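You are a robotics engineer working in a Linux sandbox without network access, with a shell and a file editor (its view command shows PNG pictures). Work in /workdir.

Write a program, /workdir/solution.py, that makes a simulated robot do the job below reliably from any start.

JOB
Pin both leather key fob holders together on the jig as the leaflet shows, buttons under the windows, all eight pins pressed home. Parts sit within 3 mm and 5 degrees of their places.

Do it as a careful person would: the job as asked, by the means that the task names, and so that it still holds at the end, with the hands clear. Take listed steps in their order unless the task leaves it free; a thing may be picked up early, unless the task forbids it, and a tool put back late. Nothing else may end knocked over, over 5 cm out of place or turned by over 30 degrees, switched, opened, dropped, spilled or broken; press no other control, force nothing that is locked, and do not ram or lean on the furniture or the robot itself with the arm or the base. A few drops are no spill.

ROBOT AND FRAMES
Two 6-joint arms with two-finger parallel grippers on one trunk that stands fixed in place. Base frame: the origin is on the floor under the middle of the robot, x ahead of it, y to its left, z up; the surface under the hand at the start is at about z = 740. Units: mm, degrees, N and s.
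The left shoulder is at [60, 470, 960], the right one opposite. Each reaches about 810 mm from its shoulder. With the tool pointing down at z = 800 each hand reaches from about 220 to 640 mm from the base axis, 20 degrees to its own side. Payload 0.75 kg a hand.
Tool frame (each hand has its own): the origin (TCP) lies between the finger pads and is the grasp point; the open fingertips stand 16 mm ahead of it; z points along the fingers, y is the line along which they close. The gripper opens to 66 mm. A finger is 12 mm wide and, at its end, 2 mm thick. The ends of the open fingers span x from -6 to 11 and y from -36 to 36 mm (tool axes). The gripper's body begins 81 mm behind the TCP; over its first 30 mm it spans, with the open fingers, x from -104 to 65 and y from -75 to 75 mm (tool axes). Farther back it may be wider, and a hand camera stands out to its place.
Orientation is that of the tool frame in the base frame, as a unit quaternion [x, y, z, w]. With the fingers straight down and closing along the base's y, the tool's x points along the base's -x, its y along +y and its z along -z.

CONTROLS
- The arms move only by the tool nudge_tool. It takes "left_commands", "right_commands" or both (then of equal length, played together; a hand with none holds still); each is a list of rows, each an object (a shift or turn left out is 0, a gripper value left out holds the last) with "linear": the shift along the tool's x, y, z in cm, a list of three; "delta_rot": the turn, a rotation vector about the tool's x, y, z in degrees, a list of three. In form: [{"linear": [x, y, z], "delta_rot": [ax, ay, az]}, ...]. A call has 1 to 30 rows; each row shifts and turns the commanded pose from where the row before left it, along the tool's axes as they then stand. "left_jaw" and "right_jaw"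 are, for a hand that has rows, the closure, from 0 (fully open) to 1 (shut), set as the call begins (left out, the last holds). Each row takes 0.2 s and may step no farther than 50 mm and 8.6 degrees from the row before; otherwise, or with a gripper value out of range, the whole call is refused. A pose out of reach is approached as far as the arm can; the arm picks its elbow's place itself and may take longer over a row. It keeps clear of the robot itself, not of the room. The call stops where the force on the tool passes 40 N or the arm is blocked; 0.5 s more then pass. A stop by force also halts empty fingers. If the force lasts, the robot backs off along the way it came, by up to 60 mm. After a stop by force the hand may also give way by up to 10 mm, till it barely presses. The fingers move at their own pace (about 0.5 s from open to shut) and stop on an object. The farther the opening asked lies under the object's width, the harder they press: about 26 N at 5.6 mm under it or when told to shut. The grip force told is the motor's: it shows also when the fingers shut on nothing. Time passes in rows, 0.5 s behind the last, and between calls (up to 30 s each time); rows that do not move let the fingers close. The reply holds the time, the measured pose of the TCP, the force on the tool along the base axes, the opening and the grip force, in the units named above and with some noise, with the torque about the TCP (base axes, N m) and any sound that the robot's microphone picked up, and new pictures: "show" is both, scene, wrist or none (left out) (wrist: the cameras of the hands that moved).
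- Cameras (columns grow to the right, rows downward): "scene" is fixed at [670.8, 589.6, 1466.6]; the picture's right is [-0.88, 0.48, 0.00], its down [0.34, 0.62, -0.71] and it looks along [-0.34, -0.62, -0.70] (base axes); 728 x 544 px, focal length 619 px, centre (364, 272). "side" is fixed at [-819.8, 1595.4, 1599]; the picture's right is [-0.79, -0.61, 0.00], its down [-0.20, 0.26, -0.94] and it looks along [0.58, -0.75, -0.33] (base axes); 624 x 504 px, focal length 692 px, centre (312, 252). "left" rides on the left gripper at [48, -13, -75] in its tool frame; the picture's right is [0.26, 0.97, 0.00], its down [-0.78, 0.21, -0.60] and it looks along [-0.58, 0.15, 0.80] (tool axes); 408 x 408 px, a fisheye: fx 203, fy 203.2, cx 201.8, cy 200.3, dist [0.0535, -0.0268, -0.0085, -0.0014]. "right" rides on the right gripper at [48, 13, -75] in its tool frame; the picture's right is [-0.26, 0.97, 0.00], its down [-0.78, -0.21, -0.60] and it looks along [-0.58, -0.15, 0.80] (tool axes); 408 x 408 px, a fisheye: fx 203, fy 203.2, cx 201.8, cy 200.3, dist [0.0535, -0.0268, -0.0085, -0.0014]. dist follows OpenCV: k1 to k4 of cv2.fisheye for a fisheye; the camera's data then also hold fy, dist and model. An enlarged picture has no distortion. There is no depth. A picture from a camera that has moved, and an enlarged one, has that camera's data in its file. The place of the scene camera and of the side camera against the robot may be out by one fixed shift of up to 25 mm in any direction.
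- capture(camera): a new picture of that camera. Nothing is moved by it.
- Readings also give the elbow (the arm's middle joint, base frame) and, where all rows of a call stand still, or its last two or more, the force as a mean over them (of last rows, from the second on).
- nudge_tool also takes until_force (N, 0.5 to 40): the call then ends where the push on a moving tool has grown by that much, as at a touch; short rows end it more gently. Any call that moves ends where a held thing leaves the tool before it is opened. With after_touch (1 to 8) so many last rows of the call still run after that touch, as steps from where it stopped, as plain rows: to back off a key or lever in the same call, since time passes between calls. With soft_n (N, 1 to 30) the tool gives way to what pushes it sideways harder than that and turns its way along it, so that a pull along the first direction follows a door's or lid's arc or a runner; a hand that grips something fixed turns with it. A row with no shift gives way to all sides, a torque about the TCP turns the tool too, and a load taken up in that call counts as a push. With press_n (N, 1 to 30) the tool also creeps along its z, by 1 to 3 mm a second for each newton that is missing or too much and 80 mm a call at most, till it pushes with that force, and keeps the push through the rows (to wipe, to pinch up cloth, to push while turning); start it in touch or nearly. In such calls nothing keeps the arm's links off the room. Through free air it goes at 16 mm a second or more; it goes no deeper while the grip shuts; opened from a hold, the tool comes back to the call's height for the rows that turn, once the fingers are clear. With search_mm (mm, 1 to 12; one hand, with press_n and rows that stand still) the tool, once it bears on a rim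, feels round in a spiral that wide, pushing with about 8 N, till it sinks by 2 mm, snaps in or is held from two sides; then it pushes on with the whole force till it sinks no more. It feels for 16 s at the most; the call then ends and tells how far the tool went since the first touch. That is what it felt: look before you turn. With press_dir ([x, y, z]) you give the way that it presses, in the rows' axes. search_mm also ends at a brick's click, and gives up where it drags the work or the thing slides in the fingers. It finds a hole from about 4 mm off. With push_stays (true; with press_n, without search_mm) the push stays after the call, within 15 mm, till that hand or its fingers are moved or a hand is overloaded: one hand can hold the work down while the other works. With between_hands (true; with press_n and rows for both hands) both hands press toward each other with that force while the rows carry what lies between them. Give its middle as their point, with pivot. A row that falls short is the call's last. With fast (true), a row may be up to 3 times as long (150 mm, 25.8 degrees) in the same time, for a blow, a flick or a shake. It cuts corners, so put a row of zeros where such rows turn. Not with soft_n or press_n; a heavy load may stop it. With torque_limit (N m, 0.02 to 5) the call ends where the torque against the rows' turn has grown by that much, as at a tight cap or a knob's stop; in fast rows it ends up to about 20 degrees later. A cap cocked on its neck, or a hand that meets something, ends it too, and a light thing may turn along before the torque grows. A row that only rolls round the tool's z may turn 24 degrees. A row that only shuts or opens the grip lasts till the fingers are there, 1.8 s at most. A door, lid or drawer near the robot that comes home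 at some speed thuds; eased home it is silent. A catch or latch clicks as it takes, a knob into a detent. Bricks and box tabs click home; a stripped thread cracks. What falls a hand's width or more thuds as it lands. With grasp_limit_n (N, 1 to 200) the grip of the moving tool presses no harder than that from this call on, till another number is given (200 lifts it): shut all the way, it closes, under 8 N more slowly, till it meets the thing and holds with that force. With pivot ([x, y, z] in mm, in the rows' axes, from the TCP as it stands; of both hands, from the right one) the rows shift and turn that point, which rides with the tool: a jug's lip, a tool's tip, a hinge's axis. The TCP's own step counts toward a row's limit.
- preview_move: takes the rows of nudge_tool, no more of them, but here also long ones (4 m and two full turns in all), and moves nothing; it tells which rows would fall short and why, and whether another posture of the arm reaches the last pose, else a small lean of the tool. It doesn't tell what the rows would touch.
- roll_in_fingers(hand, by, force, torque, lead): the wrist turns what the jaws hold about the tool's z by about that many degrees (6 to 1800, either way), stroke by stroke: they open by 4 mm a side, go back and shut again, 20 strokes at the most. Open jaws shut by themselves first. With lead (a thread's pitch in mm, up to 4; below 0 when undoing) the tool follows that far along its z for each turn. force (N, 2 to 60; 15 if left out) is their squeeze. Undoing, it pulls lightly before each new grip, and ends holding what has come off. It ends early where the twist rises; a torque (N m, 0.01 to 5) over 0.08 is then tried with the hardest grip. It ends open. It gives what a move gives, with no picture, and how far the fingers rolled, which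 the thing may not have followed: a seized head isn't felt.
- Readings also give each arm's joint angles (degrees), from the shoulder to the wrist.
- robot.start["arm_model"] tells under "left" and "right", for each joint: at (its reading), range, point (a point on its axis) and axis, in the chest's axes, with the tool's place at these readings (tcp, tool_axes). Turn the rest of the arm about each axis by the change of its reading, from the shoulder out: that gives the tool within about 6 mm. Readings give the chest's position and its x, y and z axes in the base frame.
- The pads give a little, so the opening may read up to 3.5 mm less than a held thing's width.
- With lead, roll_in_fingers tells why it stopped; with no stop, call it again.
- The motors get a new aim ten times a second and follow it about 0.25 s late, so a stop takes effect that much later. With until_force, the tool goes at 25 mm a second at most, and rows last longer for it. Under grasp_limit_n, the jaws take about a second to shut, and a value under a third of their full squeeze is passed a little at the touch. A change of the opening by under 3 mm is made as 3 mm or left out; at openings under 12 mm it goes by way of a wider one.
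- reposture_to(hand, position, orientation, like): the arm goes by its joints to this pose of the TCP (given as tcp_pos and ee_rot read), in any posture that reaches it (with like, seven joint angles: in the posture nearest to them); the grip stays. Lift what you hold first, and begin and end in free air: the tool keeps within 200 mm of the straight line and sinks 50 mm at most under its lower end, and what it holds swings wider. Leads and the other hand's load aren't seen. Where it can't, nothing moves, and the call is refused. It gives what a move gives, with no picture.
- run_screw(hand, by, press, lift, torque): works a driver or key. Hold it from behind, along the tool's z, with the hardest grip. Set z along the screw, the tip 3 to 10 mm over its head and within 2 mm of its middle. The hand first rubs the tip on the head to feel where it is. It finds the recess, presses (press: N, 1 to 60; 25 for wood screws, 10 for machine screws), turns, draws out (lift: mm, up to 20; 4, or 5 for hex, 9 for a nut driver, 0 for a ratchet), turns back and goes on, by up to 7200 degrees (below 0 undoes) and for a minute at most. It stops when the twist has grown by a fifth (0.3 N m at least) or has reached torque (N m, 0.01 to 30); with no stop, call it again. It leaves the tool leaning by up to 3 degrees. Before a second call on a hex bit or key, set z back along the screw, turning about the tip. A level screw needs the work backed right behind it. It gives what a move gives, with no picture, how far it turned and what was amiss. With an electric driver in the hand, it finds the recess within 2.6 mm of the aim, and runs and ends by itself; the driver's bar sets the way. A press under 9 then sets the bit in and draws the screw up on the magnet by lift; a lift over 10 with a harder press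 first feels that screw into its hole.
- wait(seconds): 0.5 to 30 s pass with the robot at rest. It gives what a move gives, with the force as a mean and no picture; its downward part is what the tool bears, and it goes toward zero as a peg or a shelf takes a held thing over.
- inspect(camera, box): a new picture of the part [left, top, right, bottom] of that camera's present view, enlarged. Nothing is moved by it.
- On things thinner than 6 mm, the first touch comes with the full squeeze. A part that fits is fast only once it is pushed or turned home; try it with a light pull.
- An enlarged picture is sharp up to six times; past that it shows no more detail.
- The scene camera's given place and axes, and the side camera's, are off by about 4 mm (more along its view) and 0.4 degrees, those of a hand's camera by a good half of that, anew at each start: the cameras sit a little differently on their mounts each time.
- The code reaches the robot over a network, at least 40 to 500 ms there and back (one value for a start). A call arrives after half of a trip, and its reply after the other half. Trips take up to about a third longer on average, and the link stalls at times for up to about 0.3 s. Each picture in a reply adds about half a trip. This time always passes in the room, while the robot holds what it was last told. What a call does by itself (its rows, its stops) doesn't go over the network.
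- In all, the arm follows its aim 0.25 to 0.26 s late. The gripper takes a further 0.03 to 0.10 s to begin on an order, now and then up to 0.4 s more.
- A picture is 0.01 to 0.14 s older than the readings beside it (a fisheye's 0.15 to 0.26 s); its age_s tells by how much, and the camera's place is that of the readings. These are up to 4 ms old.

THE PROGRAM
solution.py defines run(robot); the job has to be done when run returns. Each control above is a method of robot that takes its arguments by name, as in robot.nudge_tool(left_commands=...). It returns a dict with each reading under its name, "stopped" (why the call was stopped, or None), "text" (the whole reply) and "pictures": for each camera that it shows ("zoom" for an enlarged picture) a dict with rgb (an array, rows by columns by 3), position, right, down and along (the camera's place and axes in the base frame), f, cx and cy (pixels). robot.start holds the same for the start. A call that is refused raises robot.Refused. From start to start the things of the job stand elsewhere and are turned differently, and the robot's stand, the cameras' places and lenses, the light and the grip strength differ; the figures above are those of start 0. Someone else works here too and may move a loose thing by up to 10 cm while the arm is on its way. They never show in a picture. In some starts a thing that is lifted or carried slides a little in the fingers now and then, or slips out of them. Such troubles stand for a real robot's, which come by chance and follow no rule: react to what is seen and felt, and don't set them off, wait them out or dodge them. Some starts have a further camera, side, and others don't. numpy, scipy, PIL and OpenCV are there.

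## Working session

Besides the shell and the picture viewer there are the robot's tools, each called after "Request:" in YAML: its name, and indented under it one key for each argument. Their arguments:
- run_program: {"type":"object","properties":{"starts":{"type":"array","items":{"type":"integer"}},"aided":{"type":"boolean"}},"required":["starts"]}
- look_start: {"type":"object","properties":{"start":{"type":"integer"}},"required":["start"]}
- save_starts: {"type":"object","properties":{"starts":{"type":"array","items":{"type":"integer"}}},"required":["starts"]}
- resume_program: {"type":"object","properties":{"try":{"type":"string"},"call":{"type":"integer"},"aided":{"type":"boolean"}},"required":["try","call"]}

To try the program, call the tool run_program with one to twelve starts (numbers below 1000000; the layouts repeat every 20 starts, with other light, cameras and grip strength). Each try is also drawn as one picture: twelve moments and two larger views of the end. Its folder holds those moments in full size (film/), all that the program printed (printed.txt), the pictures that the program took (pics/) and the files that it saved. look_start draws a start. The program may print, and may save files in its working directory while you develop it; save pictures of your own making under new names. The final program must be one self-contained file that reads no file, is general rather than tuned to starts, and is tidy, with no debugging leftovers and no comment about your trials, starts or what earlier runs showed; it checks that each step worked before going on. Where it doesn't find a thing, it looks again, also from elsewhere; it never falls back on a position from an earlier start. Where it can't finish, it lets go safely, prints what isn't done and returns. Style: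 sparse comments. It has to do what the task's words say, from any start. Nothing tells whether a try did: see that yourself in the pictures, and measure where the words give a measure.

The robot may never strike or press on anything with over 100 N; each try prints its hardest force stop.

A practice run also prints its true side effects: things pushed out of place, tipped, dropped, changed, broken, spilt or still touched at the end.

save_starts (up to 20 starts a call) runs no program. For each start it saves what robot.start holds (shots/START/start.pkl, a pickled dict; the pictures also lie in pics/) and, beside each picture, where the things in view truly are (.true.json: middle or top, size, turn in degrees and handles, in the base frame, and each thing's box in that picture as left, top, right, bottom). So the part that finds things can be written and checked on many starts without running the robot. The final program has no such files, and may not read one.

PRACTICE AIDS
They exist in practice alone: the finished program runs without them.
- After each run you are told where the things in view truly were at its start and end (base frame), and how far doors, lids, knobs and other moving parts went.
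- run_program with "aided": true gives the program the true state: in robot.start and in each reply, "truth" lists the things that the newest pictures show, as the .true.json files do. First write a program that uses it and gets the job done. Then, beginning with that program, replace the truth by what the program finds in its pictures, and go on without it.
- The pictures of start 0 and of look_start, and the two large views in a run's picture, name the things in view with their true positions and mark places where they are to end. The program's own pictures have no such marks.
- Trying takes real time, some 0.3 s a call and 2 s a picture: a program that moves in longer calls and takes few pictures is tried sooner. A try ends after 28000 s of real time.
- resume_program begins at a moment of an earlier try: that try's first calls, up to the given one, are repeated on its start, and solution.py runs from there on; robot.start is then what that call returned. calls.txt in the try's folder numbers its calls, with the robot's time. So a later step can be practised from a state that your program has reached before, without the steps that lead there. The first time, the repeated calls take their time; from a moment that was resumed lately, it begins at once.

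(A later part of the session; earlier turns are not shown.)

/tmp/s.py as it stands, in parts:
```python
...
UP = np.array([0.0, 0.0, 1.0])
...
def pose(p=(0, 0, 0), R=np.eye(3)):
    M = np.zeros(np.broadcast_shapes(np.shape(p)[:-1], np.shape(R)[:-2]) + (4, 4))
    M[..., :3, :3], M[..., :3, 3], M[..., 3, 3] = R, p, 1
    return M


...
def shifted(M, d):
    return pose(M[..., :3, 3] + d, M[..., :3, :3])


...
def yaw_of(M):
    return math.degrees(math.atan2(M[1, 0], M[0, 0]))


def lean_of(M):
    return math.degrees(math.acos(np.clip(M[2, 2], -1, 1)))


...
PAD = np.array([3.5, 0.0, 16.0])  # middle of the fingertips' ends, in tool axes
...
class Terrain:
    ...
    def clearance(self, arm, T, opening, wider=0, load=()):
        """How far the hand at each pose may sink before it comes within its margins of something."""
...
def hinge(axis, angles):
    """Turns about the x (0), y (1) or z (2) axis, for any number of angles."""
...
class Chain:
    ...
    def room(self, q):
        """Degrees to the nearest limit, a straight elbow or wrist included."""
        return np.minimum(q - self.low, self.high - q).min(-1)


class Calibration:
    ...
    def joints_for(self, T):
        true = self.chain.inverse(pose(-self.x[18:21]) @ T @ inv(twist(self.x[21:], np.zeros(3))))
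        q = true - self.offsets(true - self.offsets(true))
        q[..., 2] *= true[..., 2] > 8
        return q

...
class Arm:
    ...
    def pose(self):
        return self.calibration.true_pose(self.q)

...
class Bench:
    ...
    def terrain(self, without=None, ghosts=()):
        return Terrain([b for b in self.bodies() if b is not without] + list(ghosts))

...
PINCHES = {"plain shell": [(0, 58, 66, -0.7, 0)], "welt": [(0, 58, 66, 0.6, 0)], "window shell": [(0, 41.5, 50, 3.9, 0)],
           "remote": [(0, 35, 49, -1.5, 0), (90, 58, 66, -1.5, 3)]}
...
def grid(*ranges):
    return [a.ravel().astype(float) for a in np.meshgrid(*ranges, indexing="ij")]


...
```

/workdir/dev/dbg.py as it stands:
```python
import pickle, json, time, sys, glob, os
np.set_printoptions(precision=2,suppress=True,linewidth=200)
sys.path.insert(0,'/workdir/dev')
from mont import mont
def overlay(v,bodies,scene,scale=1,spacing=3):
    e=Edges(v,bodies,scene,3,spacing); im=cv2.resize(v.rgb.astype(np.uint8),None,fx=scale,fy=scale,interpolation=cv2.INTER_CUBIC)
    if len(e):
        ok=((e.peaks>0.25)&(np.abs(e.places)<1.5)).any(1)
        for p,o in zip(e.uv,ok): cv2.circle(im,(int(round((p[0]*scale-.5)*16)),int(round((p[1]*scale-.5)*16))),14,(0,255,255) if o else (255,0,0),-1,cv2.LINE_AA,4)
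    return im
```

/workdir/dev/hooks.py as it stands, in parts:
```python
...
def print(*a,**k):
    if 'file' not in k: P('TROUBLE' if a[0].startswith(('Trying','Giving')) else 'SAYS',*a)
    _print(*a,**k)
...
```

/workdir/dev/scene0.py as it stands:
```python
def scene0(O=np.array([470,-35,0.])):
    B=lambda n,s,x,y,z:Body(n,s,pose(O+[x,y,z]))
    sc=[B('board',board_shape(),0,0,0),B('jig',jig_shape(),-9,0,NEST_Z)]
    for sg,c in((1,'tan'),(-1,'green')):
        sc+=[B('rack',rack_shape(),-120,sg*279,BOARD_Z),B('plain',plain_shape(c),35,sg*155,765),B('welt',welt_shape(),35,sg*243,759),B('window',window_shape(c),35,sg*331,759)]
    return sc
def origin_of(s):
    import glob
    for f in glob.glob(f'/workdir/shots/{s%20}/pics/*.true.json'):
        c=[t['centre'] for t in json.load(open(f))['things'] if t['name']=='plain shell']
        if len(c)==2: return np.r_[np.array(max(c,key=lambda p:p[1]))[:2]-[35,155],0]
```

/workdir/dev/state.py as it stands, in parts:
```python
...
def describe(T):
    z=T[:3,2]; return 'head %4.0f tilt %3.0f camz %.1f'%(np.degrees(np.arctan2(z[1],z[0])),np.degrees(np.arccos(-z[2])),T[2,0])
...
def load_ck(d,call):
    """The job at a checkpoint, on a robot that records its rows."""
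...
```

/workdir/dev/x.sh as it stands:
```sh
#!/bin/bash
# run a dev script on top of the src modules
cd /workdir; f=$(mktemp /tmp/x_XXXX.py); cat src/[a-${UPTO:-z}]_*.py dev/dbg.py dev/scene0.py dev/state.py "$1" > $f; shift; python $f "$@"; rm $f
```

```bash
cd /workdir; cat > /tmp/t8.py <<'X'
def explore(d,call,key):
    job=load_ck(d,call); b=job.bench; body=b.parts[key]; print(d,call,body,body.at,yaw_of(body.pose),lean_of(body.pose),'leaflet',b.leaflet.at,yaw_of(b.leaflet.pose))
    ter=b.terrain(body)
    way,tilt,roll,along,sway=grid((0,1),range(-70,71,5),(0,180),(-2,-1,0,1,2),range(-45,46,15))
    yaw,width,opening,low,cost=np.array(PINCHES['remote'])[way.astype(int)].T
    across=hinge(2,yaw)@hinge(0,sway); R=across@hinge(1,180-tilt)@hinge(2,roll); a=np.radians(tilt)
    tip=np.column_stack([along*6+2*np.sin(a),0*a,low+5*np.abs(np.sin(a))])
    T=body.pose@pose(np.einsum('nij,nj->ni',across,tip)-R@PAD,R)
    for arm in b.arms:
        print(arm.side,'shoulder',arm.chain.shoulder+arm.calibration.x[18:21],arm.chain.lengths)
        q=arm.calibration.joints_for(T); room=arm.chain.room(q); i=np.flatnonzero(room>-3); cl=ter.clearance(arm,T[i],width[i]+6)
        room40=arm.chain.room(arm.calibration.joints_for(shifted(T,40*UP)))
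        o=np.argsort(-np.minimum(cl+3,room[i]))[:10]
        for k in o: j=i[k]; print('  way',way[j],'tilt',tilt[j],'roll',roll[j],'along',along[j],'sway',sway[j],'room %.1f %.1f clear %.1f'%(room[j],room40[j],cl[k]),q[j].round(),describe(T[j]))
explore('runs/037_start17',262,('remote',1))
explore('runs/037_start31',273,('remote',1))
explore('runs/037_start31',293,('remote',1))
X
dev/x.sh /tmp/t8.py
```

```text
runs/037_start17 262 black remote [635.06  -6.24 760.74] 28.24209912421619 0.43100841166304493 leaflet [717.98 -21.76 741.99] -5.800528326560184
left shoulder [ 59.76 462.09 959.43] [np.float64(305.86420189358546), np.float64(300.0157829181658), 199.72596225829028]
  way 0.0 tilt 10.0 roll 180.0 along 1.0 sway -45.0 room -2.1 2.7 clear -9.6 [-37.  83.  23. -13.  32. 123.] head  -48 tilt  45 camz 0.1
  way 0.0 tilt 10.0 roll 0.0 along 0.0 sway -45.0 room -2.3 2.4 clear -10.4 [-37.  84.  23. -13.  33. -56.] head  -48 tilt  45 camz -0.1
  way 0.0 tilt 15.0 roll 180.0 along 2.0 sway -45.0 room -1.4 3.4 clear -11.7 [-39.  83.  25.  -2.  28. 113.] head  -41 tilt  46 camz 0.2
  way 1.0 tilt -50.0 roll 180.0 along 1.0 sway 0.0 room -2.7 2.1 clear -11.8 [-34.  84.  23. -37.  37.  56.] head  -62 tilt  50 camz -0.8
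  way 1.0 tilt -55.0 roll 180.0 along 0.0 sway 0.0 room -2.6 2.6 clear -12.4 [-34.  84.  26. -49.  32.  68.] head  -62 tilt  55 camz -0.8
  way 1.0 tilt -50.0 roll 180.0 along 2.0 sway 0.0 room -0.5 4.3 clear -12.4 [-33.  82.  28. -40.  35.  59.] head  -62 tilt  50 camz -0.8
  way 0.0 tilt 15.0 roll 0.0 along 2.0 sway -45.0 room -2.3 2.4 clear -12.5 [-38.  84.  23.  -3.  30. -65.] head  -41 tilt  46 camz -0.2
  way 1.0 tilt -45.0 roll 0.0 along 2.0 sway 0.0 room -2.5 2.2 clear -14.3 [ -34.   84.   22.  -31.   41. -130.] head  -62 tilt  45 camz 0.7
  way 1.0 tilt -55.0 roll 180.0 along 1.0 sway 0.0 room -0.6 4.4 clear -14.9 [-33.  82.  30. -52.  31.  71.] head  -62 tilt  55 camz -0.8
  way 1.0 tilt -55.0 roll 180.0 along 2.0 sway 0.0 room 1.1 6.1 clear -15.5 [-33.  80.  34. -55.  30.  75.] head  -62 tilt  55 camz -0.8
right shoulder [  65.2  -483.81  959.59] [np.float64(305.86000065389396), np.float64(299.99683331662015), 199.72205686903987]
  way 0.0 tilt 45.0 roll 0.0 along -2.0 sway 15.0 room 3.0 7.6 clear 1.1 [40. 78. 33.  5. 23. 18.] head   43 tilt  47 camz -0.7
  way 0.0 tilt 50.0 roll 0.0 along 0.0 sway 15.0 room 1.4 6.2 clear -0.3 [40. 80. 33.  1. 17. 23.] head   41 tilt  52 camz -0.7
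  way 0.0 tilt 45.0 roll 0.0 along -1.0 sway 15.0 room 1.1 5.7 clear 1.1 [40. 80. 29.  5. 25. 19.] head   43 tilt  47 camz -0.7
  way 0.0 tilt 40.0 roll 0.0 along -2.0 sway 15.0 room -0.3 4.1 clear 1.2 [39. 81. 24.  6. 33. 17.] head   46 tilt  42 camz -0.6
  way 0.0 tilt 40.0 roll 0.0 along -2.0 sway 30.0 room -0.1 4.7 clear -3.5 [36. 81. 28. 36. 31. -2.] head   59 tilt  49 camz -0.6
  way 0.0 tilt 45.0 roll 0.0 along -2.0 sway 30.0 room 2.8 7.7 clear -3.5 [ 36.  78.  36.  45.  22. -12.] head   55 tilt  52 camz -0.6
  way 0.0 tilt 45.0 roll 0.0 along -1.0 sway 30.0 room 1.0 5.9 clear -3.5 [36. 80. 32. 42. 23. -8.] head   55 tilt  52 camz -0.6
  way 0.0 tilt 50.0 roll 0.0 along 1.0 sway 15.0 room -0.6 4.3 clear -0.3 [40. 82. 29.  1. 19. 23.] head   41 tilt  52 camz -0.7
  way 0.0 tilt 45.0 roll 0.0 along 0.0 sway 30.0 room -1.1 3.9 clear -3.5 [36. 82. 28. 38. 25. -4.] head   55 tilt  52 camz -0.6
  way 0.0 tilt 45.0 roll 0.0 along 0.0 sway 15.0 room -1.2 3.4 clear 1.2 [40. 82. 25.  4. 27. 19.] head   43 tilt  47 camz -0.7
runs/037_start31 273 black remote [588.84 -22.62 762.19] -72.30921822957912 28.162871715579865 leaflet [652.55 -69.28 742.  ] -2.3634058595455665
left shoulder [ 70.12 472.81 959.45] [np.float64(305.86745495393905), np.float64(300.00449996625053), 199.82594926585483]
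  way 0.0 tilt 55.0 roll 0.0 along -2.0 sway 30.0 room 5.2 9.6 clear 1.8 [-36.  76.  37. -43.  31.  64.] head  -70 tilt  46 camz -0.7
  way 0.0 tilt 60.0 roll 0.0 along -1.0 sway 30.0 room 4.7 9.4 clear 3.3 [-36.  77.  39. -55.  28.  75.] head  -70 tilt  51 camz -0.8
  way 0.0 tilt 40.0 roll 0.0 along -2.0 sway 45.0 room 4.4 8.2 clear 2.7 [-42.  77.  30.  -4.  35.  37.] head  -48 tilt  35 camz -0.5
  way 0.0 tilt 55.0 roll 180.0 along -1.0 sway 30.0 room 3.7 8.2 clear 0.7 [ -36.   78.   35.  -43.   32. -117.] head  -70 tilt  46 camz 0.7
  way 0.0 tilt 55.0 roll 0.0 along -1.0 sway 30.0 room 3.6 8.0 clear 8.1 [-37.  78.  34. -42.  32.  61.] head  -70 tilt  46 camz -0.7
  way 0.0 tilt 50.0 roll 180.0 along -2.0 sway 30.0 room 3.5 7.7 clear 4.2 [ -37.   78.   31.  -33.   36. -126.] head  -69 tilt  41 camz 0.7
  way 0.0 tilt 60.0 roll 0.0 along 0.0 sway 30.0 room 3.2 8.0 clear 2.4 [-36.  78.  36. -53.  28.  72.] head  -70 tilt  51 camz -0.8
  way 0.0 tilt 50.0 roll 0.0 along -2.0 sway 30.0 room 3.2 7.3 clear 7.6 [-37.  78.  30. -32.  36.  52.] head  -69 tilt  41 camz -0.7
  way 0.0 tilt 40.0 roll 180.0 along -2.0 sway 45.0 room 5.0 8.9 clear 0.2 [ -42.   76.   32.   -5.   34. -142.] head  -48 tilt  35 camz 0.5
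  way 0.0 tilt 40.0 roll 180.0 along -1.0 sway 45.0 room 3.0 6.8 clear -0.8 [ -42.   78.   28.   -4.   36. -143.] head  -48 tilt  35 camz 0.5
right shoulder [  48.4  -466.3   958.47] [np.float64(305.86447979456517), np.float64(299.8945147881168), 199.7315698631541]
  way 1.0 tilt 70.0 roll 0.0 along -1.0 sway 0.0 room 11.4 15.8 clear 8.9 [ 42.  70.  48. -26.  23.  46.] head   27 tilt  44 camz -0.7
  way 1.0 tilt 65.0 roll 0.0 along -2.0 sway 0.0 room 11.4 15.5 clear 12.3 [ 41.  70.  45. -14.  29.  34.] head   29 tilt  39 camz -0.6
  way 1.0 tilt 70.0 roll 0.0 along -2.0 sway 0.0 room 12.8 17.2 clear 7.9 [ 42.  68.  51. -27.  22.  47.] head   27 tilt  44 camz -0.7
  way 1.0 tilt 65.0 roll 0.0 along -1.0 sway 0.0 room 9.8 13.9 clear 13.5 [ 41.  71.  42. -13.  30.  33.] head   29 tilt  39 camz -0.6
  way 1.0 tilt 60.0 roll 180.0 along -2.0 sway 0.0 room 9.8 13.7 clear 6.7 [  41.   71.   40.   -7.   36. -153.] head   31 tilt  34 camz 0.5
  way 1.0 tilt 70.0 roll 0.0 along 0.0 sway 0.0 room 9.9 14.3 clear 6.2 [ 41.  71.  46. -24.  24.  44.] head   27 tilt  44 camz -0.7
  way 1.0 tilt 60.0 roll 0.0 along -2.0 sway 0.0 room 9.0 12.8 clear 13.0 [40. 72. 38. -6. 38. 26.] head   31 tilt  34 camz -0.5
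  way 1.0 tilt 65.0 roll 0.0 along -2.0 sway -15.0 room 9.1 13.1 clear 5.5 [ 43.  72.  40. -24.  36.  30.] head   19 tilt  39 camz -0.6
  way 1.0 tilt 65.0 roll 0.0 along 0.0 sway 0.0 room 8.2 12.3 clear 13.4 [ 41.  73.  40. -12.  31.  32.] head   29 tilt  39 camz -0.6
  way 1.0 tilt 60.0 roll 0.0 along 0.0 sway 15.0 room 8.1 12.2 clear 4.3 [37. 73. 39.  9. 32. 25.] head   42 tilt  38 camz -0.5
runs/037_start31 293 black remote [603.92 -31.25 748.3 ] -93.25627467485928 1.1146937298407813 leaflet [652.55 -69.28 742.  ] -2.3634058595455665
left shoulder [ 70.47 472.46 959.59] [np.float64(305.86745495393905), np.float64(300.00449996625053), 199.82594926585483]
  way 0.0 tilt 35.0 roll 0.0 along -1.0 sway 30.0 room -0.6 4.2 clear -17.5 [-39.  82.  27. -25.  28.  77.] head  -58 tilt  44 camz -0.5
  way 0.0 tilt 30.0 roll 0.0 along -2.0 sway 30.0 room -0.4 4.2 clear -18.1 [-40.  82.  26. -14.  30.  67.] head  -53 tilt  40 camz -0.4
  way 0.0 tilt 25.0 roll 180.0 along -2.0 sway 30.0 room -2.5 2.0 clear -18.3 [ -41.   84.   20.   -5.   36. -122.] head  -47 tilt  37 camz 0.4
  way 0.0 tilt 35.0 roll 180.0 along 0.0 sway 30.0 room -2.2 2.7 clear -19.3 [ -39.   83.   24.  -24.   29. -104.] head  -58 tilt  44 camz 0.5
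  way 0.0 tilt 30.0 roll 0.0 along -1.0 sway 30.0 room -2.1 2.6 clear -19.5 [-41.  83.  22. -13.  32.  65.] head  -53 tilt  40 camz -0.4
  way 0.0 tilt 35.0 roll 0.0 along -2.0 sway 30.0 room 0.7 5.5 clear -20.8 [-39.  81.  30. -27.  27.  79.] head  -58 tilt  44 camz -0.5
  way 0.0 tilt 30.0 roll 180.0 along -1.0 sway 30.0 room -1.9 2.8 clear -20.8 [ -40.   83.   23.  -14.   32. -114.] head  -53 tilt  40 camz 0.4
  way 1.0 tilt 50.0 roll 0.0 along -2.0 sway -15.0 room -2.1 3.1 clear -21.2 [-51.  83.  27.  51.  33. -91.] head  -15 tilt  51 camz -0.7
  way 0.0 tilt 40.0 roll 0.0 along -1.0 sway 30.0 room -0.3 4.7 clear -21.6 [-38.  81.  30. -39.  27.  90.] head  -63 tilt  48 camz -0.6
  way 0.0 tilt 40.0 roll 0.0 along 0.0 sway 30.0 room -1.6 3.5 clear -21.6 [-38.  83.  27. -37.  27.  88.] head  -63 tilt  48 camz -0.6
right shoulder [  48.4  -466.3   958.47] [np.float64(305.86447979456517), np.float64(299.8945147881168), 199.7315698631541]
  way 1.0 tilt 40.0 roll 0.0 along 1.0 sway 15.0 room 1.9 6.5 clear -2.3 [ 42.  79.  31. -28.  38.  66.] head   15 tilt  41 camz -0.6
  way 1.0 tilt 40.0 roll 0.0 along 2.0 sway 15.0 room 0.4 4.9 clear -2.4 [ 42.  81.  28. -27.  39.  64.] head   15 tilt  41 camz -0.6
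  way 1.0 tilt 35.0 roll 0.0 along 0.0 sway 15.0 room 1.6 5.9 clear -3.1 [ 41.  80.  28. -19.  41.  57.] head   18 tilt  37 camz -0.5
  way 1.0 tilt 35.0 roll 0.0 along 1.0 sway 15.0 room -0.2 4.1 clear -2.3 [ 41.  81.  24. -18.  43.  56.] head   18 tilt  37 camz -0.5
  way 1.0 tilt 30.0 roll 0.0 along 0.0 sway 15.0 room -1.8 2.3 clear -2.2 [ 40.  83.  19. -10.  49.  49.] head   22 tilt  32 camz -0.5
  way 1.0 tilt 35.0 roll 0.0 along 2.0 sway 15.0 room -2.3 2.1 clear -2.4 [ 40.  84.  20. -17.  45.  54.] head   18 tilt  37 camz -0.5
  way 1.0 tilt 30.0 roll 0.0 along -1.0 sway 15.0 room 0.4 4.5 clear -5.8 [ 40.  81.  24. -11.  47.  50.] head   22 tilt  32 camz -0.5
  way 1.0 tilt 30.0 roll 180.0 along 0.0 sway 15.0 room -0.6 3.5 clear -6.3 [  40.   82.   22.  -11.   48. -130.] head   22 tilt  32 camz 0.5
  way 1.0 tilt 35.0 roll 0.0 along -1.0 sway 15.0 room 3.2 7.4 clear -6.6 [ 42.  78.  31. -20.  40.  59.] head   18 tilt  37 camz -0.5
  way 1.0 tilt 30.0 roll 180.0 along -1.0 sway 15.0 room 1.3 5.4 clear -6.7 [  41.   80.   26.  -12.   46. -129.] head   22 tilt  32 camz 0.5
```

```bash
cd /workdir; grep -E "PICK|STOP|LAY|RESULT|DRAG|WAYOUT|TROUBLE|!!|INSERT|truth (pinning|fob)" runs/037_start27/dbg.txt | cut -c1-170 | head -90
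```

```text
[85] PICK right brass pin at [ 77.2 -69.4 758.1] head 151 pitch -0.1 head 3 tilt 18 camz 0.3 yz -0.2 w 12.2 open 23.0 cost 23.94 last False
[108] STOP brass pin [-135.  -40.  758.] head 148 tilt 15 camz 0.3 yz 0.0
[120] PICK left tan plain shell at [ 35. 155. 765.] rot [0. 0. 0.] head -0 tilt 45 camz 0.7 yz 0.0 w 58.0 open 66.0 cost 9.04 last True
[141] LAY tan plain shell head -1 tilt 45 camz 0.7 yz 0.0
[183] RESULT tan plain shell [-0.01  0.71 -0.48  0.41  0.05  0.13] 0.91/512 o026_result.jpg
[183] PICK right green plain shell at [  35. -155.  765.] rot [0. 0. 0.] head -0 tilt 25 camz 0.4 yz 0.0 w 58.0 open 66.0 cost 2.0 last True
[206] LAY green plain shell head 0 tilt 25 camz 0.4 yz 0.0
[238] RESULT green plain shell [ 0.11  0.13  0.03 -0.29 -0.16 -0.18] 0.95/551 o031_result.jpg
[238] PICK right black remote at [-55.4 166.6 760.7] rot [ -0.1  -0.1 -31.3] head 58 tilt 40 camz -0.6 yz -0.0 w 58.0 open 66.0 cost 9.51 last True
[259] LAY black remote head 90 tilt 39 camz -0.6 yz -0.0
[276] RESULT black remote [-0.46  0.14 -0.03 -0.02 -0.16  0.3 ] 0.83/204 o036_result.jpg
[276] PICK right blue remote at [ -99.8 -151.3  760.7] rot [ 0.2 -0.1  0.1] head 1 tilt 15 camz 0.3 yz -0.0 w 35.0 open 49.0 cost 0.45 last True
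[295] LAY blue remote head -0 tilt 15 camz 0.3 yz 0.0
[331] RESULT blue remote [ 0.13 -1.17  0.54 -1.62 -0.9  -0.36] 0.98/356 o042_result.jpg
[331] PICK left brown welt at [ 35. 243. 759.] rot [0. 0. 0.] head -0 tilt 40 camz 0.6 yz 0.0 w 58.0 open 66.0 cost 8.12 last True
[350] LAY brown welt head -1 tilt 40 camz 0.6 yz 0.0
[375] RESULT brown welt [ 0.35  1.52 -0.28  0.03  0.27 -1.02] 0.82/423 o047_result.jpg
[375] TROUBLE Trying again: the brown welt does not sit right.
[377] PICK right brown welt at [ -8.7  57.5 787.1] rot [ 0.   0.3 -1. ] head -1 tilt 40 camz 0.6 yz -0.0 w 58.0 open 66.0 cost 3.99 last True
[401] LAY brown welt head -0 tilt 40 camz 0.6 yz 0.0
[468] RESULT brown welt [ 0.7   0.2   1.58  0.06 -2.37  0.44] 0.81/431 o055_result.jpg
[468] TROUBLE Trying again: the brown welt does not sit right.
[470] PICK right brown welt at [ -8.3  56.2 789. ] rot [ 0.1 -2.4  0.4] head 0 tilt 42 camz -0.7 yz 0.0 w 58.0 open 66.0 cost 5.82 last True
[494] LAY brown welt head -1 tilt 39 camz -0.6 yz -0.0
[521] RESULT brown welt [ 0.81  0.43  1.52 -0.02 -2.71  0.14] 0.66/225 o060_result.jpg
[521] TROUBLE Trying again: the brown welt does not sit right.
[523] PICK right brown welt at [ -8.2  56.4 788.9] rot [-0.  -2.7  0.1] head -0 tilt 38 camz 0.6 yz 0.0 w 58.0 open 66.0 cost 8.67 last True
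[539] LAY brown welt head 0 tilt 35 camz 0.6 yz -0.0
[577] RESULT brown welt [ 0.88 -0.89 -0.8   0.13  0.64  0.46] 0.79/373 o066_result.jpg
[577] TROUBLE Trying again: the brown welt does not sit right.
[579] PICK right brown welt at [ -8.1  55.1 786.6] rot [0.1 0.6 0.5] head 0 tilt 39 camz -0.6 yz 0.0 w 58.0 open 66.0 cost 10.73 last True
[601] LAY brown welt head 0 tilt 40 camz -0.6 yz 0.0
[632] RESULT brown welt [-0.11 -0.38 -0.73 -0.25  0.27  0.19] 0.72/226 o071_result.jpg
[632] PICK right brown welt at [  35. -243.  759.] rot [0. 0. 0.] head -0 tilt 20 camz 0.3 yz 0.0 w 58.0 open 66.0 cost 2.28 last True
[660] LAY brown welt head -0 tilt 20 camz 0.3 yz -0.0
[690] RESULT brown welt [ 0.12 -1.04  0.08  0.07 -0.12 -0.67] 0.81/420 o076_result.jpg
[690] TROUBLE Trying again: the brown welt does not sit right.
[692] PICK right brown welt at [ -8.9 -57.  787.5] rot [ 0.1 -0.1 -0.7] head -1 tilt 55 camz 0.8 yz -0.0 w 58.0 open 66.0 cost 3.21 last True
[707] LAY brown welt head -0 tilt 55 camz 0.8 yz 0.0
[774] RESULT brown welt [ 1.15  0.43  2.1   4.29  0.84 -0.33] 0.68/377 o084_result.jpg
[774] TROUBLE Trying again: the brown welt does not sit right.
[776] PICK right brown welt at [ -7.9 -55.6 789.5] rot [ 4.3  0.8 -0.3] head 45 tilt 6 camz -0.1 yz 0.1 w 58.0 open 66.0 cost 4.19 last True
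[794] LAY brown welt head -13 tilt 6 camz -0.1 yz -0.0
[830] RESULT brown welt [-0.49 -0.45  0.03  0.04  0.66 -0.09] 0.76/387 o090_result.jpg
[830] PICK left tan window shell at [ 35. 331. 759.] rot [0. 0. 0.] head -0 tilt 55 camz -0.8 yz 0.0 w 41.5 open 50.0 cost 10.81 last True
[849] LAY tan window shell head 0 tilt 55 camz -0.8 yz -0.0
[853] TROUBLE Trying again: the tan window shell has slid in the fingers.
[855] STOP tan window shell [-44. 160. 752.] head 1 tilt 55 camz -0.8 yz -0.0
[864] PICK left tan window shell at [-45.  162.8 752. ] rot [ 0.4 -0.   0.8] head 1 tilt 45 camz 0.7 yz -0.0 w 41.5 open 50.0 cost 10.96 last True
[884] LAY tan window shell head 0 tilt 45 camz 0.7 yz -0.0
[888] TROUBLE Trying again: the tan window shell has slid in the fingers.
[890] STOP tan window shell [-74. 160. 752.] head 30 tilt 45 camz 0.7 yz -0.0
[900] PICK right tan window shell at [-75.5 160.8 752. ] rot [ 1.  -0.  30.4] head 31 tilt 45 camz -0.7 yz 0.0 w 41.5 open 46.5 cost 14.49 last True
[942] LAY tan window shell head 0 tilt 45 camz -0.7 yz -0.0
[979] RESULT tan window shell [ 0.62 -0.23 -0.22  0.21  0.5   0.35] 0.62/202 o106_result.jpg
[979] PICK right green window shell at [  35. -331.  759.] rot [0. 0. 0.] head -0 tilt 5 camz -0.1 yz 0.0 w 41.5 open 50.0 cost 1.28 last True
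[998] LAY green window shell head 1 tilt 5 camz -0.1 yz 0.0
[1044] RESULT green window shell [-0.34 -0.63 -0.21 -0.09  0.44 -0.44] 0.86/401 o111_result.jpg
[1044] PICK right brass pin at [-135.2  -40.9  758.1] head -29 pitch 0.3 head -29 tilt 30 camz -0.5 yz -0.0 w 12.2 open 23.0 cost 0.48 last True
[1076] INSERT (1, 36.5, 21.5) 0 head 20 tilt 60 camz 0.9 yz 0.0
[1106] TROUBLE Trying again: the pin was held up 3 mm into its hole.
[1108] INSERT (1, 36.5, 21.5) 1 head 19 tilt 58 camz 0.9 yz 0.0
[1133] TROUBLE Trying again: the pin was held up 3 mm into its hole.
[1135] INSERT (1, 36.5, 21.5) 2 head 19 tilt 58 camz 0.8 yz 0.0
[1157] TROUBLE Trying again: the pin was held up 3 mm into its hole.
[1159] INSERT (1, 36.5, 21.5) 3 head 19 tilt 58 camz 0.8 yz 0.0
[1190] TROUBLE Trying again: the pin was held up 3 mm into its hole.
[1192] STOP brass pin [-135.   80.  758.] head 2 tilt 32 camz -0.5 yz 0.0
[1218] RESULT tan window shell [ 0.12  0.64 -0.08  0.05  0.    1.04] 0.89/419 o122_result.jpg
[1218] PICK left brass pin at [-134.7   80.1  758.1] head 0 pitch 0.5 head -0 tilt 31 camz -0.5 yz -0.0 w 12.2 open 23.0 cost 1.59 last True
[1251] INSERT (1, 36.5, 21.5) 4 head -20 tilt 58 camz 0.9 yz 0.0
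[1277] TROUBLE Trying again: the pin was held up 2 mm into its hole.
[1279] INSERT (1, 36.5, 21.5) 5 head -70 tilt 57 camz 0.8 yz 0.0
[1325] TROUBLE Trying again: the pin was held up 3 mm into its hole.
[1327] STOP brass pin [-135.   80.  758.] head -1 tilt 33 camz -0.5 yz 0.0
[1339] PICK right brass pin at [ -67.7 -312.3  758.1] head 124 pitch 0.1 head 124 tilt 30 camz -0.5 yz -0.0 w 12.2 open 23.0 cost 0.13 last True
[1358] INSERT (-1, 36.5, 21.5) 0 head -0 tilt 59 camz 0.9 yz -0.0
[1396] TROUBLE Trying again: the pin was held up 7 mm into its hole.
[1398] INSERT (-1, 36.5, 21.5) 1 head 69 tilt 59 camz 0.9 yz 0.0
[1438] RESULT pin [ 0.42 -0.4   5.21] lean 0.97 0.65/55 o136_pin.jpg
[1438] PICK right brass pin at [-135.8   80.7  758.1] head 0 pitch -0.2 head -0 tilt 30 camz -0.5 yz -0.0 w 12.2 open 23.0 cost 0.33 last True
[1468] INSERT (1, 36.5, -21.5) 0 head 10 tilt 59 camz 0.9 yz 0.0
[1512] TROUBLE Trying again: the pin was held up 3 mm into its hole.
[1514] INSERT (1, 36.5, -21.5) 1 head 9 tilt 57 camz 0.8 yz 0.0
[1540] TROUBLE Trying again: the pin was held up 2 mm into its hole.
[1542] INSERT (1, 36.5, -21.5) 2 head 89 tilt 57 camz 0.8 yz 0.0
[1574] RESULT pin [-0.84 -0.51  4.77] lean 0.5 0.62/54 o146_pin.jpg
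[1574] PICK right brass pin at [-195.4   81.6  746.1] head 83 pitch -0.1 head 83 tilt 30 camz -0.5 yz -0.0 w 12.2 open 23.0 cost 1.4 last True
[1594] INSERT (-1, 36.5, -21.5) 0 head -0 tilt 61 camz 0.9 yz 0.0
[1622] RESULT pin [-0.64  0.19  6.02] lean 1.3 0.92/81 o151_pin.jpg
```

```bash
cd /workdir; awk -F'[][]' '($2>=401 && $2<=468) || ($2>=1076 && $2<=1135)' runs/037_start27/dbg.txt | cut -c1-170 | grep -v "truth stitch.*758"
```

```text
[401]       truth car remote [510. -32. 804.] yaw 0 tilt 1
[401]       truth ring welt [493. -31. 803.] yaw -1.0 tilt 1
[401] LAY brown welt head -0 tilt 40 camz 0.6 yz 0.0
[402]       truth plain shell [510. -30. 804.] yaw 1.0 tilt 0
[402]       truth car remote [510. -30. 811.] yaw 1.0 tilt 0
[404]     reg right [ 0.5   0.29 -0.07  0.04 -0.    0.11] 0.69/371 
[405]     hold [ 0.36 -0.04  0.3   0.04  0.62  0.11] 0.80/438 gap 57.0 o050_hold.jpg
[405]     sharp [ 0.34 -0.02 -0.26 -0.01  0.01  0.03] 0.53/257
[407]       truth plain shell [511. -30. 796.] yaw 1.0 tilt 1
[407]       truth car remote [511. -30. 804.] yaw 0 tilt 1
[408]     sink () [-0.01 -0.55  9.27] -> [ 0.35 -0.48 -0.45] 3 calls [ 4.49  1.86 -0.45]
[410]     reg right [-0.12  0.19  0.25 -0.    0.05 -0.01] 0.69/372 
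[411]     hold [-0.01  0.01 -0.01  0.01  0.03  0.  ] 0.80/438 gap 57.0 o051_hold.jpg
[411]     sharp [ 0.09  0.07 -0.14 -0.02  0.01  0.02] 0.57/250
[411]    steered [ 0.53 10.4 ] [-0.4  -0.41 -0.19]
[412]       truth ring welt [494. -30. 799.] yaw 0 tilt 1
[412]       push 0.0 [ 0.04 -0.31  8.2 ] dF [ 1.  1. -0.]
[413]       truth car remote [510. -30. 796.] yaw 0 tilt 0
[413]       push 0.0 [-0.52 -0.76  4.55] dF [-2. -3. -1.]
[414]       truth plain shell [510. -30. 786.] yaw 1.0 tilt 0
[414]       push 0.0 [-0.32 -0.47  2.52] dF [-3. -4.  1.]
[415]       push 0.0 [-0.86 -0.48 -0.52] dF [-2. -2.  0.]
[415]   PUSHED -0.52
[418]     sink () [-0.55 -1.   10.38] -> [-0.7  -1.32 -0.91] 2 calls [ 3.97 -0.91]
[419]       truth car remote [510. -31. 813.] yaw 0 tilt 2
[421]     sink () [-0.45 -1.05 10.88] -> [-0.21 -0.94  0.07] 2 calls [3.88 0.07]
[422]       push 0.0 [-0.21 -1.03  7.65] dF [-1. -0. -1.]
[423]       push 0.0 [ 0.06 -0.55  5.16] dF [-0.  1. -1.]
[424]       push 0.0 [0.6  0.24 4.39] dF [ 1.  2. -1.]
[425]       push 0.9 [1.17 0.72 3.7 ] dF [ 3.  5. -1.]
[426]       push 1.8 [1.2  0.73 3.63] dF [4. 7. 1.]
[427]       push 0 [0.31 0.6  3.61] dF [-1. -0. -2.]
[427]   PUSHED 3.63
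[428]       truth plain shell [512. -29. 807.] yaw 0 tilt 2
[428]       truth ring welt [495. -29. 814.] yaw 0 tilt 2
[429]       truth ring welt [495. -29. 809.] yaw -1.0 tilt 2
[432]     sink () [ 1.04  0.34 12.87] -> [ 0.22 -0.51 -0.34] 4 calls [ 7.94  4.8   2.81 -0.34]
[434]     reg right [ 0.13  0.06 -0.07  0.04  0.07  0.01] 0.64/340 
[435]     hold [ 0.27 -0.   -0.17  0.04  1.96  0.04] 0.79/429 gap 57.0 o052_hold.jpg
[435]     sharp [ 0.34  0.02 -0.26 -0.02 -0.02  0.09] 0.49/210
[435]    steered [ 1.05 10.73] [-0.44 -1.8   0.18]
[436]       push 0.0 [ 0.56 -0.55  8.2 ] dF [1. 2. 1.]
[437]       truth ring welt [494. -31. 796.] yaw 0 tilt 2
[437]       push 0.0 [ 0.2  -1.13  4.75] dF [1. 1. 0.]
[438]       push 0.0 [ 0.71 -0.92  3.17] dF [1. 2. 1.]
[439]       push 0.0 [ 1.05 -0.6   3.01] dF [1. 1. 2.]
[440]       truth plain shell [511. -30. 786.] yaw 1.0 tilt 4
[440]       truth car remote [511. -30. 794.] yaw 1.0 tilt 4
[440]       truth ring welt [495. -30. 792.] yaw 0 tilt 4
[440]       push 0.9 [1.09 0.03 1.69] dF [4. 7. 2.]
[441]       push 0.9 [1.21 0.14 1.44] dF [3. 6. 5.]
[442]       push 1.8 [1.34 0.23 1.47] dF [3. 5. 5.]
[443]       push 0 [0.76 0.28 1.63] dF [ 0. -0.  1.]
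[443]   PUSHED 1.47
[446]       truth plain shell [509. -30. 795.] yaw 0 tilt 2
[446]       truth car remote [509. -30. 803.] yaw 0 tilt 2
[446]     sink () [-0.07 -0.21  8.76] -> [-0.78 -0.6   0.18] 2 calls [3.63 0.18]
[448]     reg right [-0.04  0.03  0.14  0.02  0.07 -0.04] 0.62/339 
[449]     hold [ 0.12 -0.04 -0.21 -0.12  1.94  0.  ] 0.81/439 gap 57.0 o053_hold.jpg
[449]     sharp [0. 0. 0. 0. 0. 0.] 0.43/197
[450]       truth car remote [510. -29. 814.] yaw 0 tilt 1
[451]       truth plain shell [510. -29. 801.] yaw 1.0 tilt 0
[451]       truth car remote [510. -29. 809.] yaw 1.0 tilt 0
[456]     sink () [ 0.16  0.72 12.53] -> [-0.12 -0.04  0.66] 6 calls [6.88 4.03 1.57 1.18 1.07 0.66]
[458]     reg right [ 0.05  0.25 -0.21  0.03  0.05  0.08] 0.65/350 
[459]     hold [-0.04  0.01  0.05  0.06  0.03  0.03] 0.79/425 gap 57.0 o054_hold.jpg
[459]     sharp [ 0.24 -0.01 -0.35 -0.06 -0.02  0.09] 0.52/225
[459]    steered [ 0.45 10.78] [-0.05 -0.07  0.27]
[460]       push 0.0 [-0.55 -0.58  6.87] dF [ 1.  0. -0.]
[461]       truth ring welt [493. -31. 794.] yaw 0 tilt 0
[461]       push 0.0 [-0.68 -0.93  2.81] dF [-4. -5. -0.]
[462]       push 0.0 [0.33 0.18 1.94] dF [-4. -5.  2.]
[463]       push 0.9 [0.14 0.38 0.55] dF [-3. -3.  3.]
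[463]   PUSHED 0.55
[464]     jaws 66.0 65.9 0.1
[467]     reg right [-0.03 -0.24  0.23  0.07  0.07 -0.15] 0.82/458 
[468]     sharp [ 0.44  0.05  0.1  -0.01 -0.07  0.09] 0.70/163
[468] RESULT brown welt [ 0.7   0.2   1.58  0.06 -2.37  0.44] 0.81/431 o055_result.jpg
[468] TROUBLE Trying again: the brown welt does not sit right.
[1076]       truth stitching pin [ 399. -133.  783.] yaw -122.0 tilt 90
[1076] INSERT (1, 36.5, 21.5) 0 head 20 tilt 60 camz 0.9 yz 0.0
[1077]       truth stitching pin [514. -38. 838.] yaw 147.0 tilt 58
[1078]       truth stitching pin [544.  -7. 831.] yaw -174.0 tilt 1
[1080]     reg right [-0.67  1.4  -0.78  0.12  0.13  0.25] 0.84/195 
[1081]     hold [ 0.08 -0.09 -1.36  0.11  0.67  0.01] 0.78/86 gap 10.5 
[1081]     sharp [ 0.08  0.03  0.24  0.02 -0.02 -0.03] 0.87/62
[1081]     track [-0.74 -0.66 -0.   -0.    0.    0.04] off [-0.12 -0.89 -0.22  0.21  0.5   0.39] 0.84/86 o114_track.jpg
[1082]       truth stitching pin [546.  -9. 825.] yaw -174.0 tilt 1
[1083]       truth stitching pin [546.  -9. 822.] yaw -174.0 tilt 1
[1084]       truth stitching pin [547.  -8. 820.] yaw -174.0 tilt 0
[1084]     sink () [-1.99  2.16 10.92] -> [0.18 0.97 0.78] 3 calls [6.11 2.09 0.78]
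[1085]       truth stitching pin [547. -10. 831.] yaw -175.0 tilt 0
[1091]     sink () [ 0.25 -0.29 11.62] -> [0.38 0.07 0.64] 6 calls [6.26 2.24 1.13 2.07 2.07 0.64]
[1093]     reg right [-0.01  0.04 -0.46 -0.03  0.02  0.04] 0.85/189 
[1094]     hold [ 0.32  0.14 -0.79  0.24  0.68  0.02] 0.80/88 gap 10.5 
[1094]     sharp [0. 0. 0. 0. 0. 0.] 0.63/26
[1094]     track [-0.18 -0.14 -0.   -0.   -0.    0.21] off [-0.3  -1.04 -0.22  0.21  0.5   0.6 ] 0.76/82 o115_track.jpg
[1094]    steered [ 0.83 18.54] [ 0.31 -0.42  0.08]
[1095]       push 0.0 [0.9  0.44 4.45] dF [ 1.  2. -0.]
[1096]       truth stitching pin [547.  -8. 818.] yaw -175.0 tilt 0
[1096]       push 0.0 [1.15 0.52 3.66] dF [ 2.  3. -0.]
[1097]       push 0.9 [1.42 0.98 3.37] dF [ 3.  4. -0.]
[1098]       truth stitching pin [546. -10. 814.] yaw -175.0 tilt 1
[1098]       push 1.8 [-0.57 -1.51 -0.07] dF [ 1.  2. -2.]
[1098]   PUSHED -0.07
[1099]       push 0.0 [ 0.55 -0.18 11.28] dF [-1. -1.  2.]
[1100]       truth stitching pin [548.  -8. 813.] yaw -175.0 tilt 0
[1100]       push 0.0 [ 1.5   0.96 11.35] dF [0. 1. 2.]
[1101]       push 0.9 [ 0.89  0.25 10.98] dF [2. 2. 3.]
[1102]       push 1.8 [ 0.48  0.78 10.6 ] dF [ 3.  4. -0.]
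[1103]       push 2.7 [ 0.54  0.99 10.46] dF [2. 3. 2.]
[1104]       truth stitching pin [546.  -8. 812.] yaw -175.0 tilt 1
[1104]       push 4.32 [-0.42 -0.02 10.75] dF [5. 6. 3.]
[1105]       truth window shell [509. -32. 798.] yaw 1.0 tilt 0
[1105]       push 5.22 [-0.55 -0.25 10.77] dF [4. 5. 3.]
[1106]       push 0 [ 0.02  0.44 11.61] dF [-2. -2.  2.]
[1106]   PUSHED 10.77
[1106] TROUBLE Trying again: the pin was held up 3 mm into its hole.
[1108]       truth stitching pin [547.  -8. 830.] yaw -175.0 tilt 0
[1108] INSERT (1, 36.5, 21.5) 1 head 19 tilt 58 camz 0.9 yz 0.0
[1109]       truth stitching pin [547.  -8. 833.] yaw -175.0 tilt 0
[1111]     reg right [-0.06  0.06 -0.38 -0.04  0.02  0.09] 0.80/183 
[1112]     hold [ 0.13  0.04 -0.33  0.1   0.32 -0.09] 0.88/92 gap 10.5 
[1112]     sharp [ 0.02  0.1   0.19  0.02 -0.01 -0.  ] 0.80/63
[1112]     track [-0.36  0.06 -0.   -0.    0.    0.09] off [-0.66 -0.98 -0.22  0.21  0.5   0.69] 0.83/96 o116_track.jpg
[1114]       truth stitching pin [545. -10. 820.] yaw -175.0 tilt 1
[1114]     sink () [ 0.89  0.8  13.65] -> [-0.56 -1.27  0.71] 2 calls [5.16 0.71]
[1118]     sink () [ 0.48 -0.72 10.81] -> [ 0.38 -0.71  0.54] 3 calls [5.87 3.15 0.54]
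[1120]     reg right [ 0.02  0.04 -0.02  0.04  0.02  0.  ] 0.79/181 
[1121]     hold [ 0.1   0.04 -0.18  0.15  0.27 -0.01] 0.83/91 gap 10.5 
[1121]     sharp [0. 0. 0. 0. 0. 0.] 0.44/7
[1121]     track [-0.13 -0.21 -0.   -0.   -0.   -0.  ] off [-0.79 -1.18 -0.22  0.21  0.5   0.69] 0.76/83 o117_track.jpg
[1121]    steered [ 0.78 18.32] [ 0.08 -0.38  0.01]
[1122]       push 0.0 [ 0.63 -0.43  3.71] dF [-0.  0.  0.]
[1123]       push 0.0 [ 0.39 -0.42  1.19] dF [-0. -0.  0.]
[1124]       push 0.0 [ 0.6  -0.17 -0.02] dF [-1. -0.  0.]
[1124]   PUSHED -0.02
[1125]       truth ring welt [492. -32. 790.] yaw 2.0 tilt 0
[1125]       push 0.0 [ 0.51 -0.26 11.38] dF [-1. -1.  2.]
[1126]       push 0.0 [ 1.32  1.09 11.36] dF [2. 3. 1.]
[1127]       push 0.9 [ 1.35  1.08 11.29] dF [3. 3. 3.]
[1128]       push 1.8 [ 0.52 -0.19 11.42] dF [4. 4. 2.]
[1129]       push 2.7 [ 0.36 -0.48 11.43] dF [6. 6. 1.]
[1130]       push 3.6 [-0.29 -0.83 11.23] dF [5. 5. 2.]
[1131]       push 4.5 [-0.27 -0.69 11.25] dF [3. 2. 6.]
[1132]       push 5.4 [-0.3  -0.81 11.23] dF [1. 0. 7.]
[1133]       push 0 [-0.32 -0.71 11.39] dF [-1. -2.  1.]
[1133]   PUSHED 11.23
[1133] TROUBLE Trying again: the pin was held up 3 mm into its hole.
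[1135] INSERT (1, 36.5, 21.5) 2 head 19 tilt 58 camz 0.8 yz 0.0
```

```bash
cd /workdir; for d in runs/036_* runs/037_*; do echo "== $d"; grep -E "RESULT (brown|tan|green|black|blue)|TROUBLE.*(pin was|pin miss|proud|stand|laid)" $d/dbg.txt | sed -E 's/ o[0-9]+_result.jpg//; s/Trying again: //' | awk '{ $1=""; print}' | grep -v -e plain -e remote | cut -c1-90; done
```

```text
== runs/036_start10
 RESULT brown welt [ 0.38 0.4 -0.29 0.3 -0.06 -0.1 ] 0.84/435
 RESULT brown welt [ 0.31 -0.98 -0.23 0.23 -0.1 0.08] 0.83/419
 RESULT tan window shell [ 0.16 1.2 0.6 0.22 -0.99 0.27] 0.94/448
 RESULT green window shell [-0.07 0.14 -0.13 0.21 0.18 0.11] 0.91/397
 TROUBLE the pin was held up 2 mm into its hole.
 TROUBLE the pin was held up 2 mm into its hole.
 TROUBLE the pin was held up 2 mm into its hole.
== runs/036_start14
 RESULT brown welt [ 0.39 0.4 -0.18 0.29 0.23 0.01] 0.78/418
 RESULT brown welt [ 0.44 0.29 -0.33 -0.11 0.34 0.28] 0.80/410
 RESULT tan window shell [ 0.25 0.08 -0.47 -0.3 0.01 0.47] 0.86/189
 RESULT green window shell [ 1.04 0.52 -0.42 -0.09 0.21 -0.01] 0.90/418
 TROUBLE the pin was held up 2 mm into its hole.
== runs/036_start16
 RESULT brown welt [ 0.02 0.27 -0.22 0.2 -0.17 0.12] 0.81/425
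 RESULT brown welt [ 0.33 -0.13 -0.18 -0.25 0.11 0.01] 0.80/385
 RESULT tan window shell [ 0.33 0.09 0.08 0.26 -0.47 -0.1 ] 0.85/419
 RESULT green window shell [ 0.55 -0.33 0.02 0.2 0.24 0.2 ] 0.88/410
== runs/036_start5
== runs/036_start6
 RESULT brown welt [ 0.39 -0.11 -0.14 0.52 -0.33 0.27] 0.93/484
 RESULT brown welt [ 0.56 -0.29 -0.15 -0.01 -0.28 -0.08] 0.83/425
 RESULT tan window shell [ 0.48 1.83 0.31 0.5 -0.53 -0.3 ] 0.85/396
 RESULT tan window shell [ 0.44 1.13 -0.32 0.03 -0.13 -0.02] 0.79/415
 RESULT green window shell [-0.66 -0.29 -0.13 -0.04 0.1 -0.41] 0.93/440
== runs/036_start9
 RESULT brown welt [ 0.89 0.62 -0.12 0.27 0.16 0.13] 0.74/394
 RESULT brown welt [ 0.61 0.28 0.15 0.12 -0.1 0.23] 0.77/382
 RESULT tan window shell [ 0.12 2.56 0.24 0.26 -0.49 -0.1 ] 0.80/404
 RESULT tan window shell [ 0.78 -0.28 0.15 -0.43 -0.66 0.34] 0.84/419
 RESULT green window shell [-0.44 -0.38 0.03 0.17 0.29 0.19] 0.91/440
 TROUBLE the pin was held up 2 mm into its hole.
 TROUBLE the pin was held up 1 mm into its hole.
 TROUBLE the pin was held up 2 mm into its hole.
 TROUBLE the pin was held up 2 mm into its hole.
 TROUBLE the pin was held up 2 mm into its hole.
 RESULT green window shell [ 1.57 1.19 0.22 0.11 -0.58 -0.35] 0.90/420
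 RESULT green window shell [0.3 0.32 0.25 0.11 0.16 0.01] 0.88/430
== runs/037_start17
== runs/037_start18
 RESULT brown welt [-0.12 0.33 -0.28 0.06 -0.35 -0.35] 0.88/458
 RESULT brown welt [ 0.04 -0.41 0.18 0.16 -0.34 -0.31] 0.78/401
 RESULT tan window shell [ 0.85 -0.36 0.22 0.29 -0.29 0.07] 0.89/439
 RESULT green window shell [ 0.17 -0.56 0. 0.03 0.42 -0.09] 0.86/419
== runs/037_start19
 RESULT brown welt [-0.52 0.34 -0.15 0.03 -0.26 -0.05] 0.86/444
 RESULT brown welt [ 0.05 -0.25 -0.03 0.14 -0.06 0.14] 0.82/424
 RESULT tan window shell [ 0.56 -0.14 0.38 0.07 -0.22 -0.05] 0.91/436
 RESULT green window shell [-0.02 -0.31 0.25 0.15 0.31 0.12] 0.93/411
== runs/037_start20
 RESULT brown welt [ 0.27 0.64 -0.46 0.23 -0.22 -0.05] 0.80/396
 RESULT brown welt [ 0.16 -0.32 -0.14 0.13 -0.13 -0.7 ] 0.71/362
 RESULT tan window shell [ 0.26 0.55 0.23 0.31 -0.34 0.52] 0.87/408
 RESULT green window shell [ 0.49 0.17 -0.33 0.03 0.23 -0.11] 0.91/426
 TROUBLE the pin was held up 2 mm into its hole.
 TROUBLE the tan window shell is not where it was laid.
 RESULT tan window shell [-1.72 -0.43 -0.1 0. -0.65 2.44] 0.91/407
 RESULT tan window shell [-0. 0.79 0.11 0.27 -0.51 -0.12] 0.75/368
 TROUBLE the pin was held up 2 mm into its hole.
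== runs/037_start23
 RESULT brown welt [ 0.46 0.07 -0.23 0.11 0.11 0.2 ] 0.79/410
 RESULT brown welt [ 0.1 -0.55 -0.14 -0.03 -0.06 -0.07] 0.75/393
 RESULT tan window shell [ 0.65 -0.09 0.32 0.16 -0.35 -0. ] 0.90/445
 RESULT green window shell [ 0.87 -0.1 0.07 0.1 0.23 0.27] 0.90/428
 TROUBLE the pin missed its hole.
== runs/037_start27
 RESULT brown welt [ 0.35 1.52 -0.28 0.03 0.27 -1.02] 0.82/423
 RESULT brown welt [ 0.7 0.2 1.58 0.06 -2.37 0.44] 0.81/431
 RESULT brown welt [ 0.81 0.43 1.52 -0.02 -2.71 0.14] 0.66/225
 RESULT brown welt [ 0.88 -0.89 -0.8 0.13 0.64 0.46] 0.79/373
 RESULT brown welt [-0.11 -0.38 -0.73 -0.25 0.27 0.19] 0.72/226
 RESULT brown welt [ 0.12 -1.04 0.08 0.07 -0.12 -0.67] 0.81/420
 RESULT brown welt [ 1.15 0.43 2.1 4.29 0.84 -0.33] 0.68/377
 RESULT brown welt [-0.49 -0.45 0.03 0.04 0.66 -0.09] 0.76/387
 RESULT tan window shell [ 0.62 -0.23 -0.22 0.21 0.5 0.35] 0.62/202
 RESULT green window shell [-0.34 -0.63 -0.21 -0.09 0.44 -0.44] 0.86/401
 TROUBLE the pin was held up 3 mm into its hole.
 TROUBLE the pin was held up 3 mm into its hole.
 TROUBLE the pin was held up 3 mm into its hole.
 TROUBLE the pin was held up 3 mm into its hole.
 RESULT tan window shell [ 0.12 0.64 -0.08 0.05 0. 1.04] 0.89/419
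 TROUBLE the pin was held up 2 mm into its hole.
 TROUBLE the pin was held up 3 mm into its hole.
 TROUBLE the pin was held up 7 mm into its hole.
 TROUBLE the pin was held up 3 mm into its hole.
 TROUBLE the pin was held up 2 mm into its hole.
== runs/037_start31
== runs/037_start32
 RESULT brown welt [-0.04 0.51 -0.06 0.28 0.16 0.11] 0.79/424
 RESULT brown welt [-0.08 -0.26 0.03 0.01 -0.16 0.36] 0.83/425
 RESULT tan window shell [-0.1 1.63 0.28 0.24 -0.34 0.19] 0.88/433
== runs/037_start33
 RESULT brown welt [-0.3 0.22 -0.07 0.34 0.07 0.29] 0.72/375
 RESULT brown welt [-0.18 -0.21 2.49 -0.14 -3.93 0.24] 0.69/277
 RESULT brown welt [ 0.48 -0. 1.94 0.14 -2.81 -0.27] 0.65/351
 RESULT brown welt [ 0.29 0.2 -0.53 -0.28 -0.04 0.47] 0.72/230
 RESULT tan window shell [ 0.11 0.7 -0.73 -0.05 0.36 0.57] 0.82/181
 RESULT green window shell [-0.25 -0.35 -0.07 0.03 0.33 0.3 ] 0.85/330
 TROUBLE the tan window shell is not where it was laid.
 TROUBLE the tan window shell is not where it was laid.
 RESULT tan window shell [ 0.11 0.7 -0.73 -0.05 0.36 0.57] 0.16/80
 RESULT brown welt [-0.3 0.22 -0.07 0.34 0.07 0.29] 0.53/253
== runs/037_start35
 RESULT brown welt [0.52 0.28 0.01 0.21 0.31 0.2 ] 0.87/461
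 RESULT brown welt [ 0.65 0.11 0.11 0.08 -0.05 -0. ] 0.76/383
 RESULT tan window shell [ 0.56 0.97 0.43 0.39 -0.32 0.38] 0.90/449
 RESULT green window shell [-0.08 -1.26 0.03 0.06 0.4 0.07] 0.76/366
== runs/037_start5
== runs/037_start8
 RESULT brown welt [ 0.51 0.62 -0.33 0.06 0.03 0.26] 0.86/443
 RESULT brown welt [-0.54 -0.02 -0.18 -0.04 -0.11 -0.01] 0.78/399
 RESULT tan window shell [-0.16 0.46 0.11 0.16 -0.34 0.17] 0.88/427
 RESULT green window shell [-0.07 -0.34 0.47 0.08 0.6 0.15] 0.91/442
```

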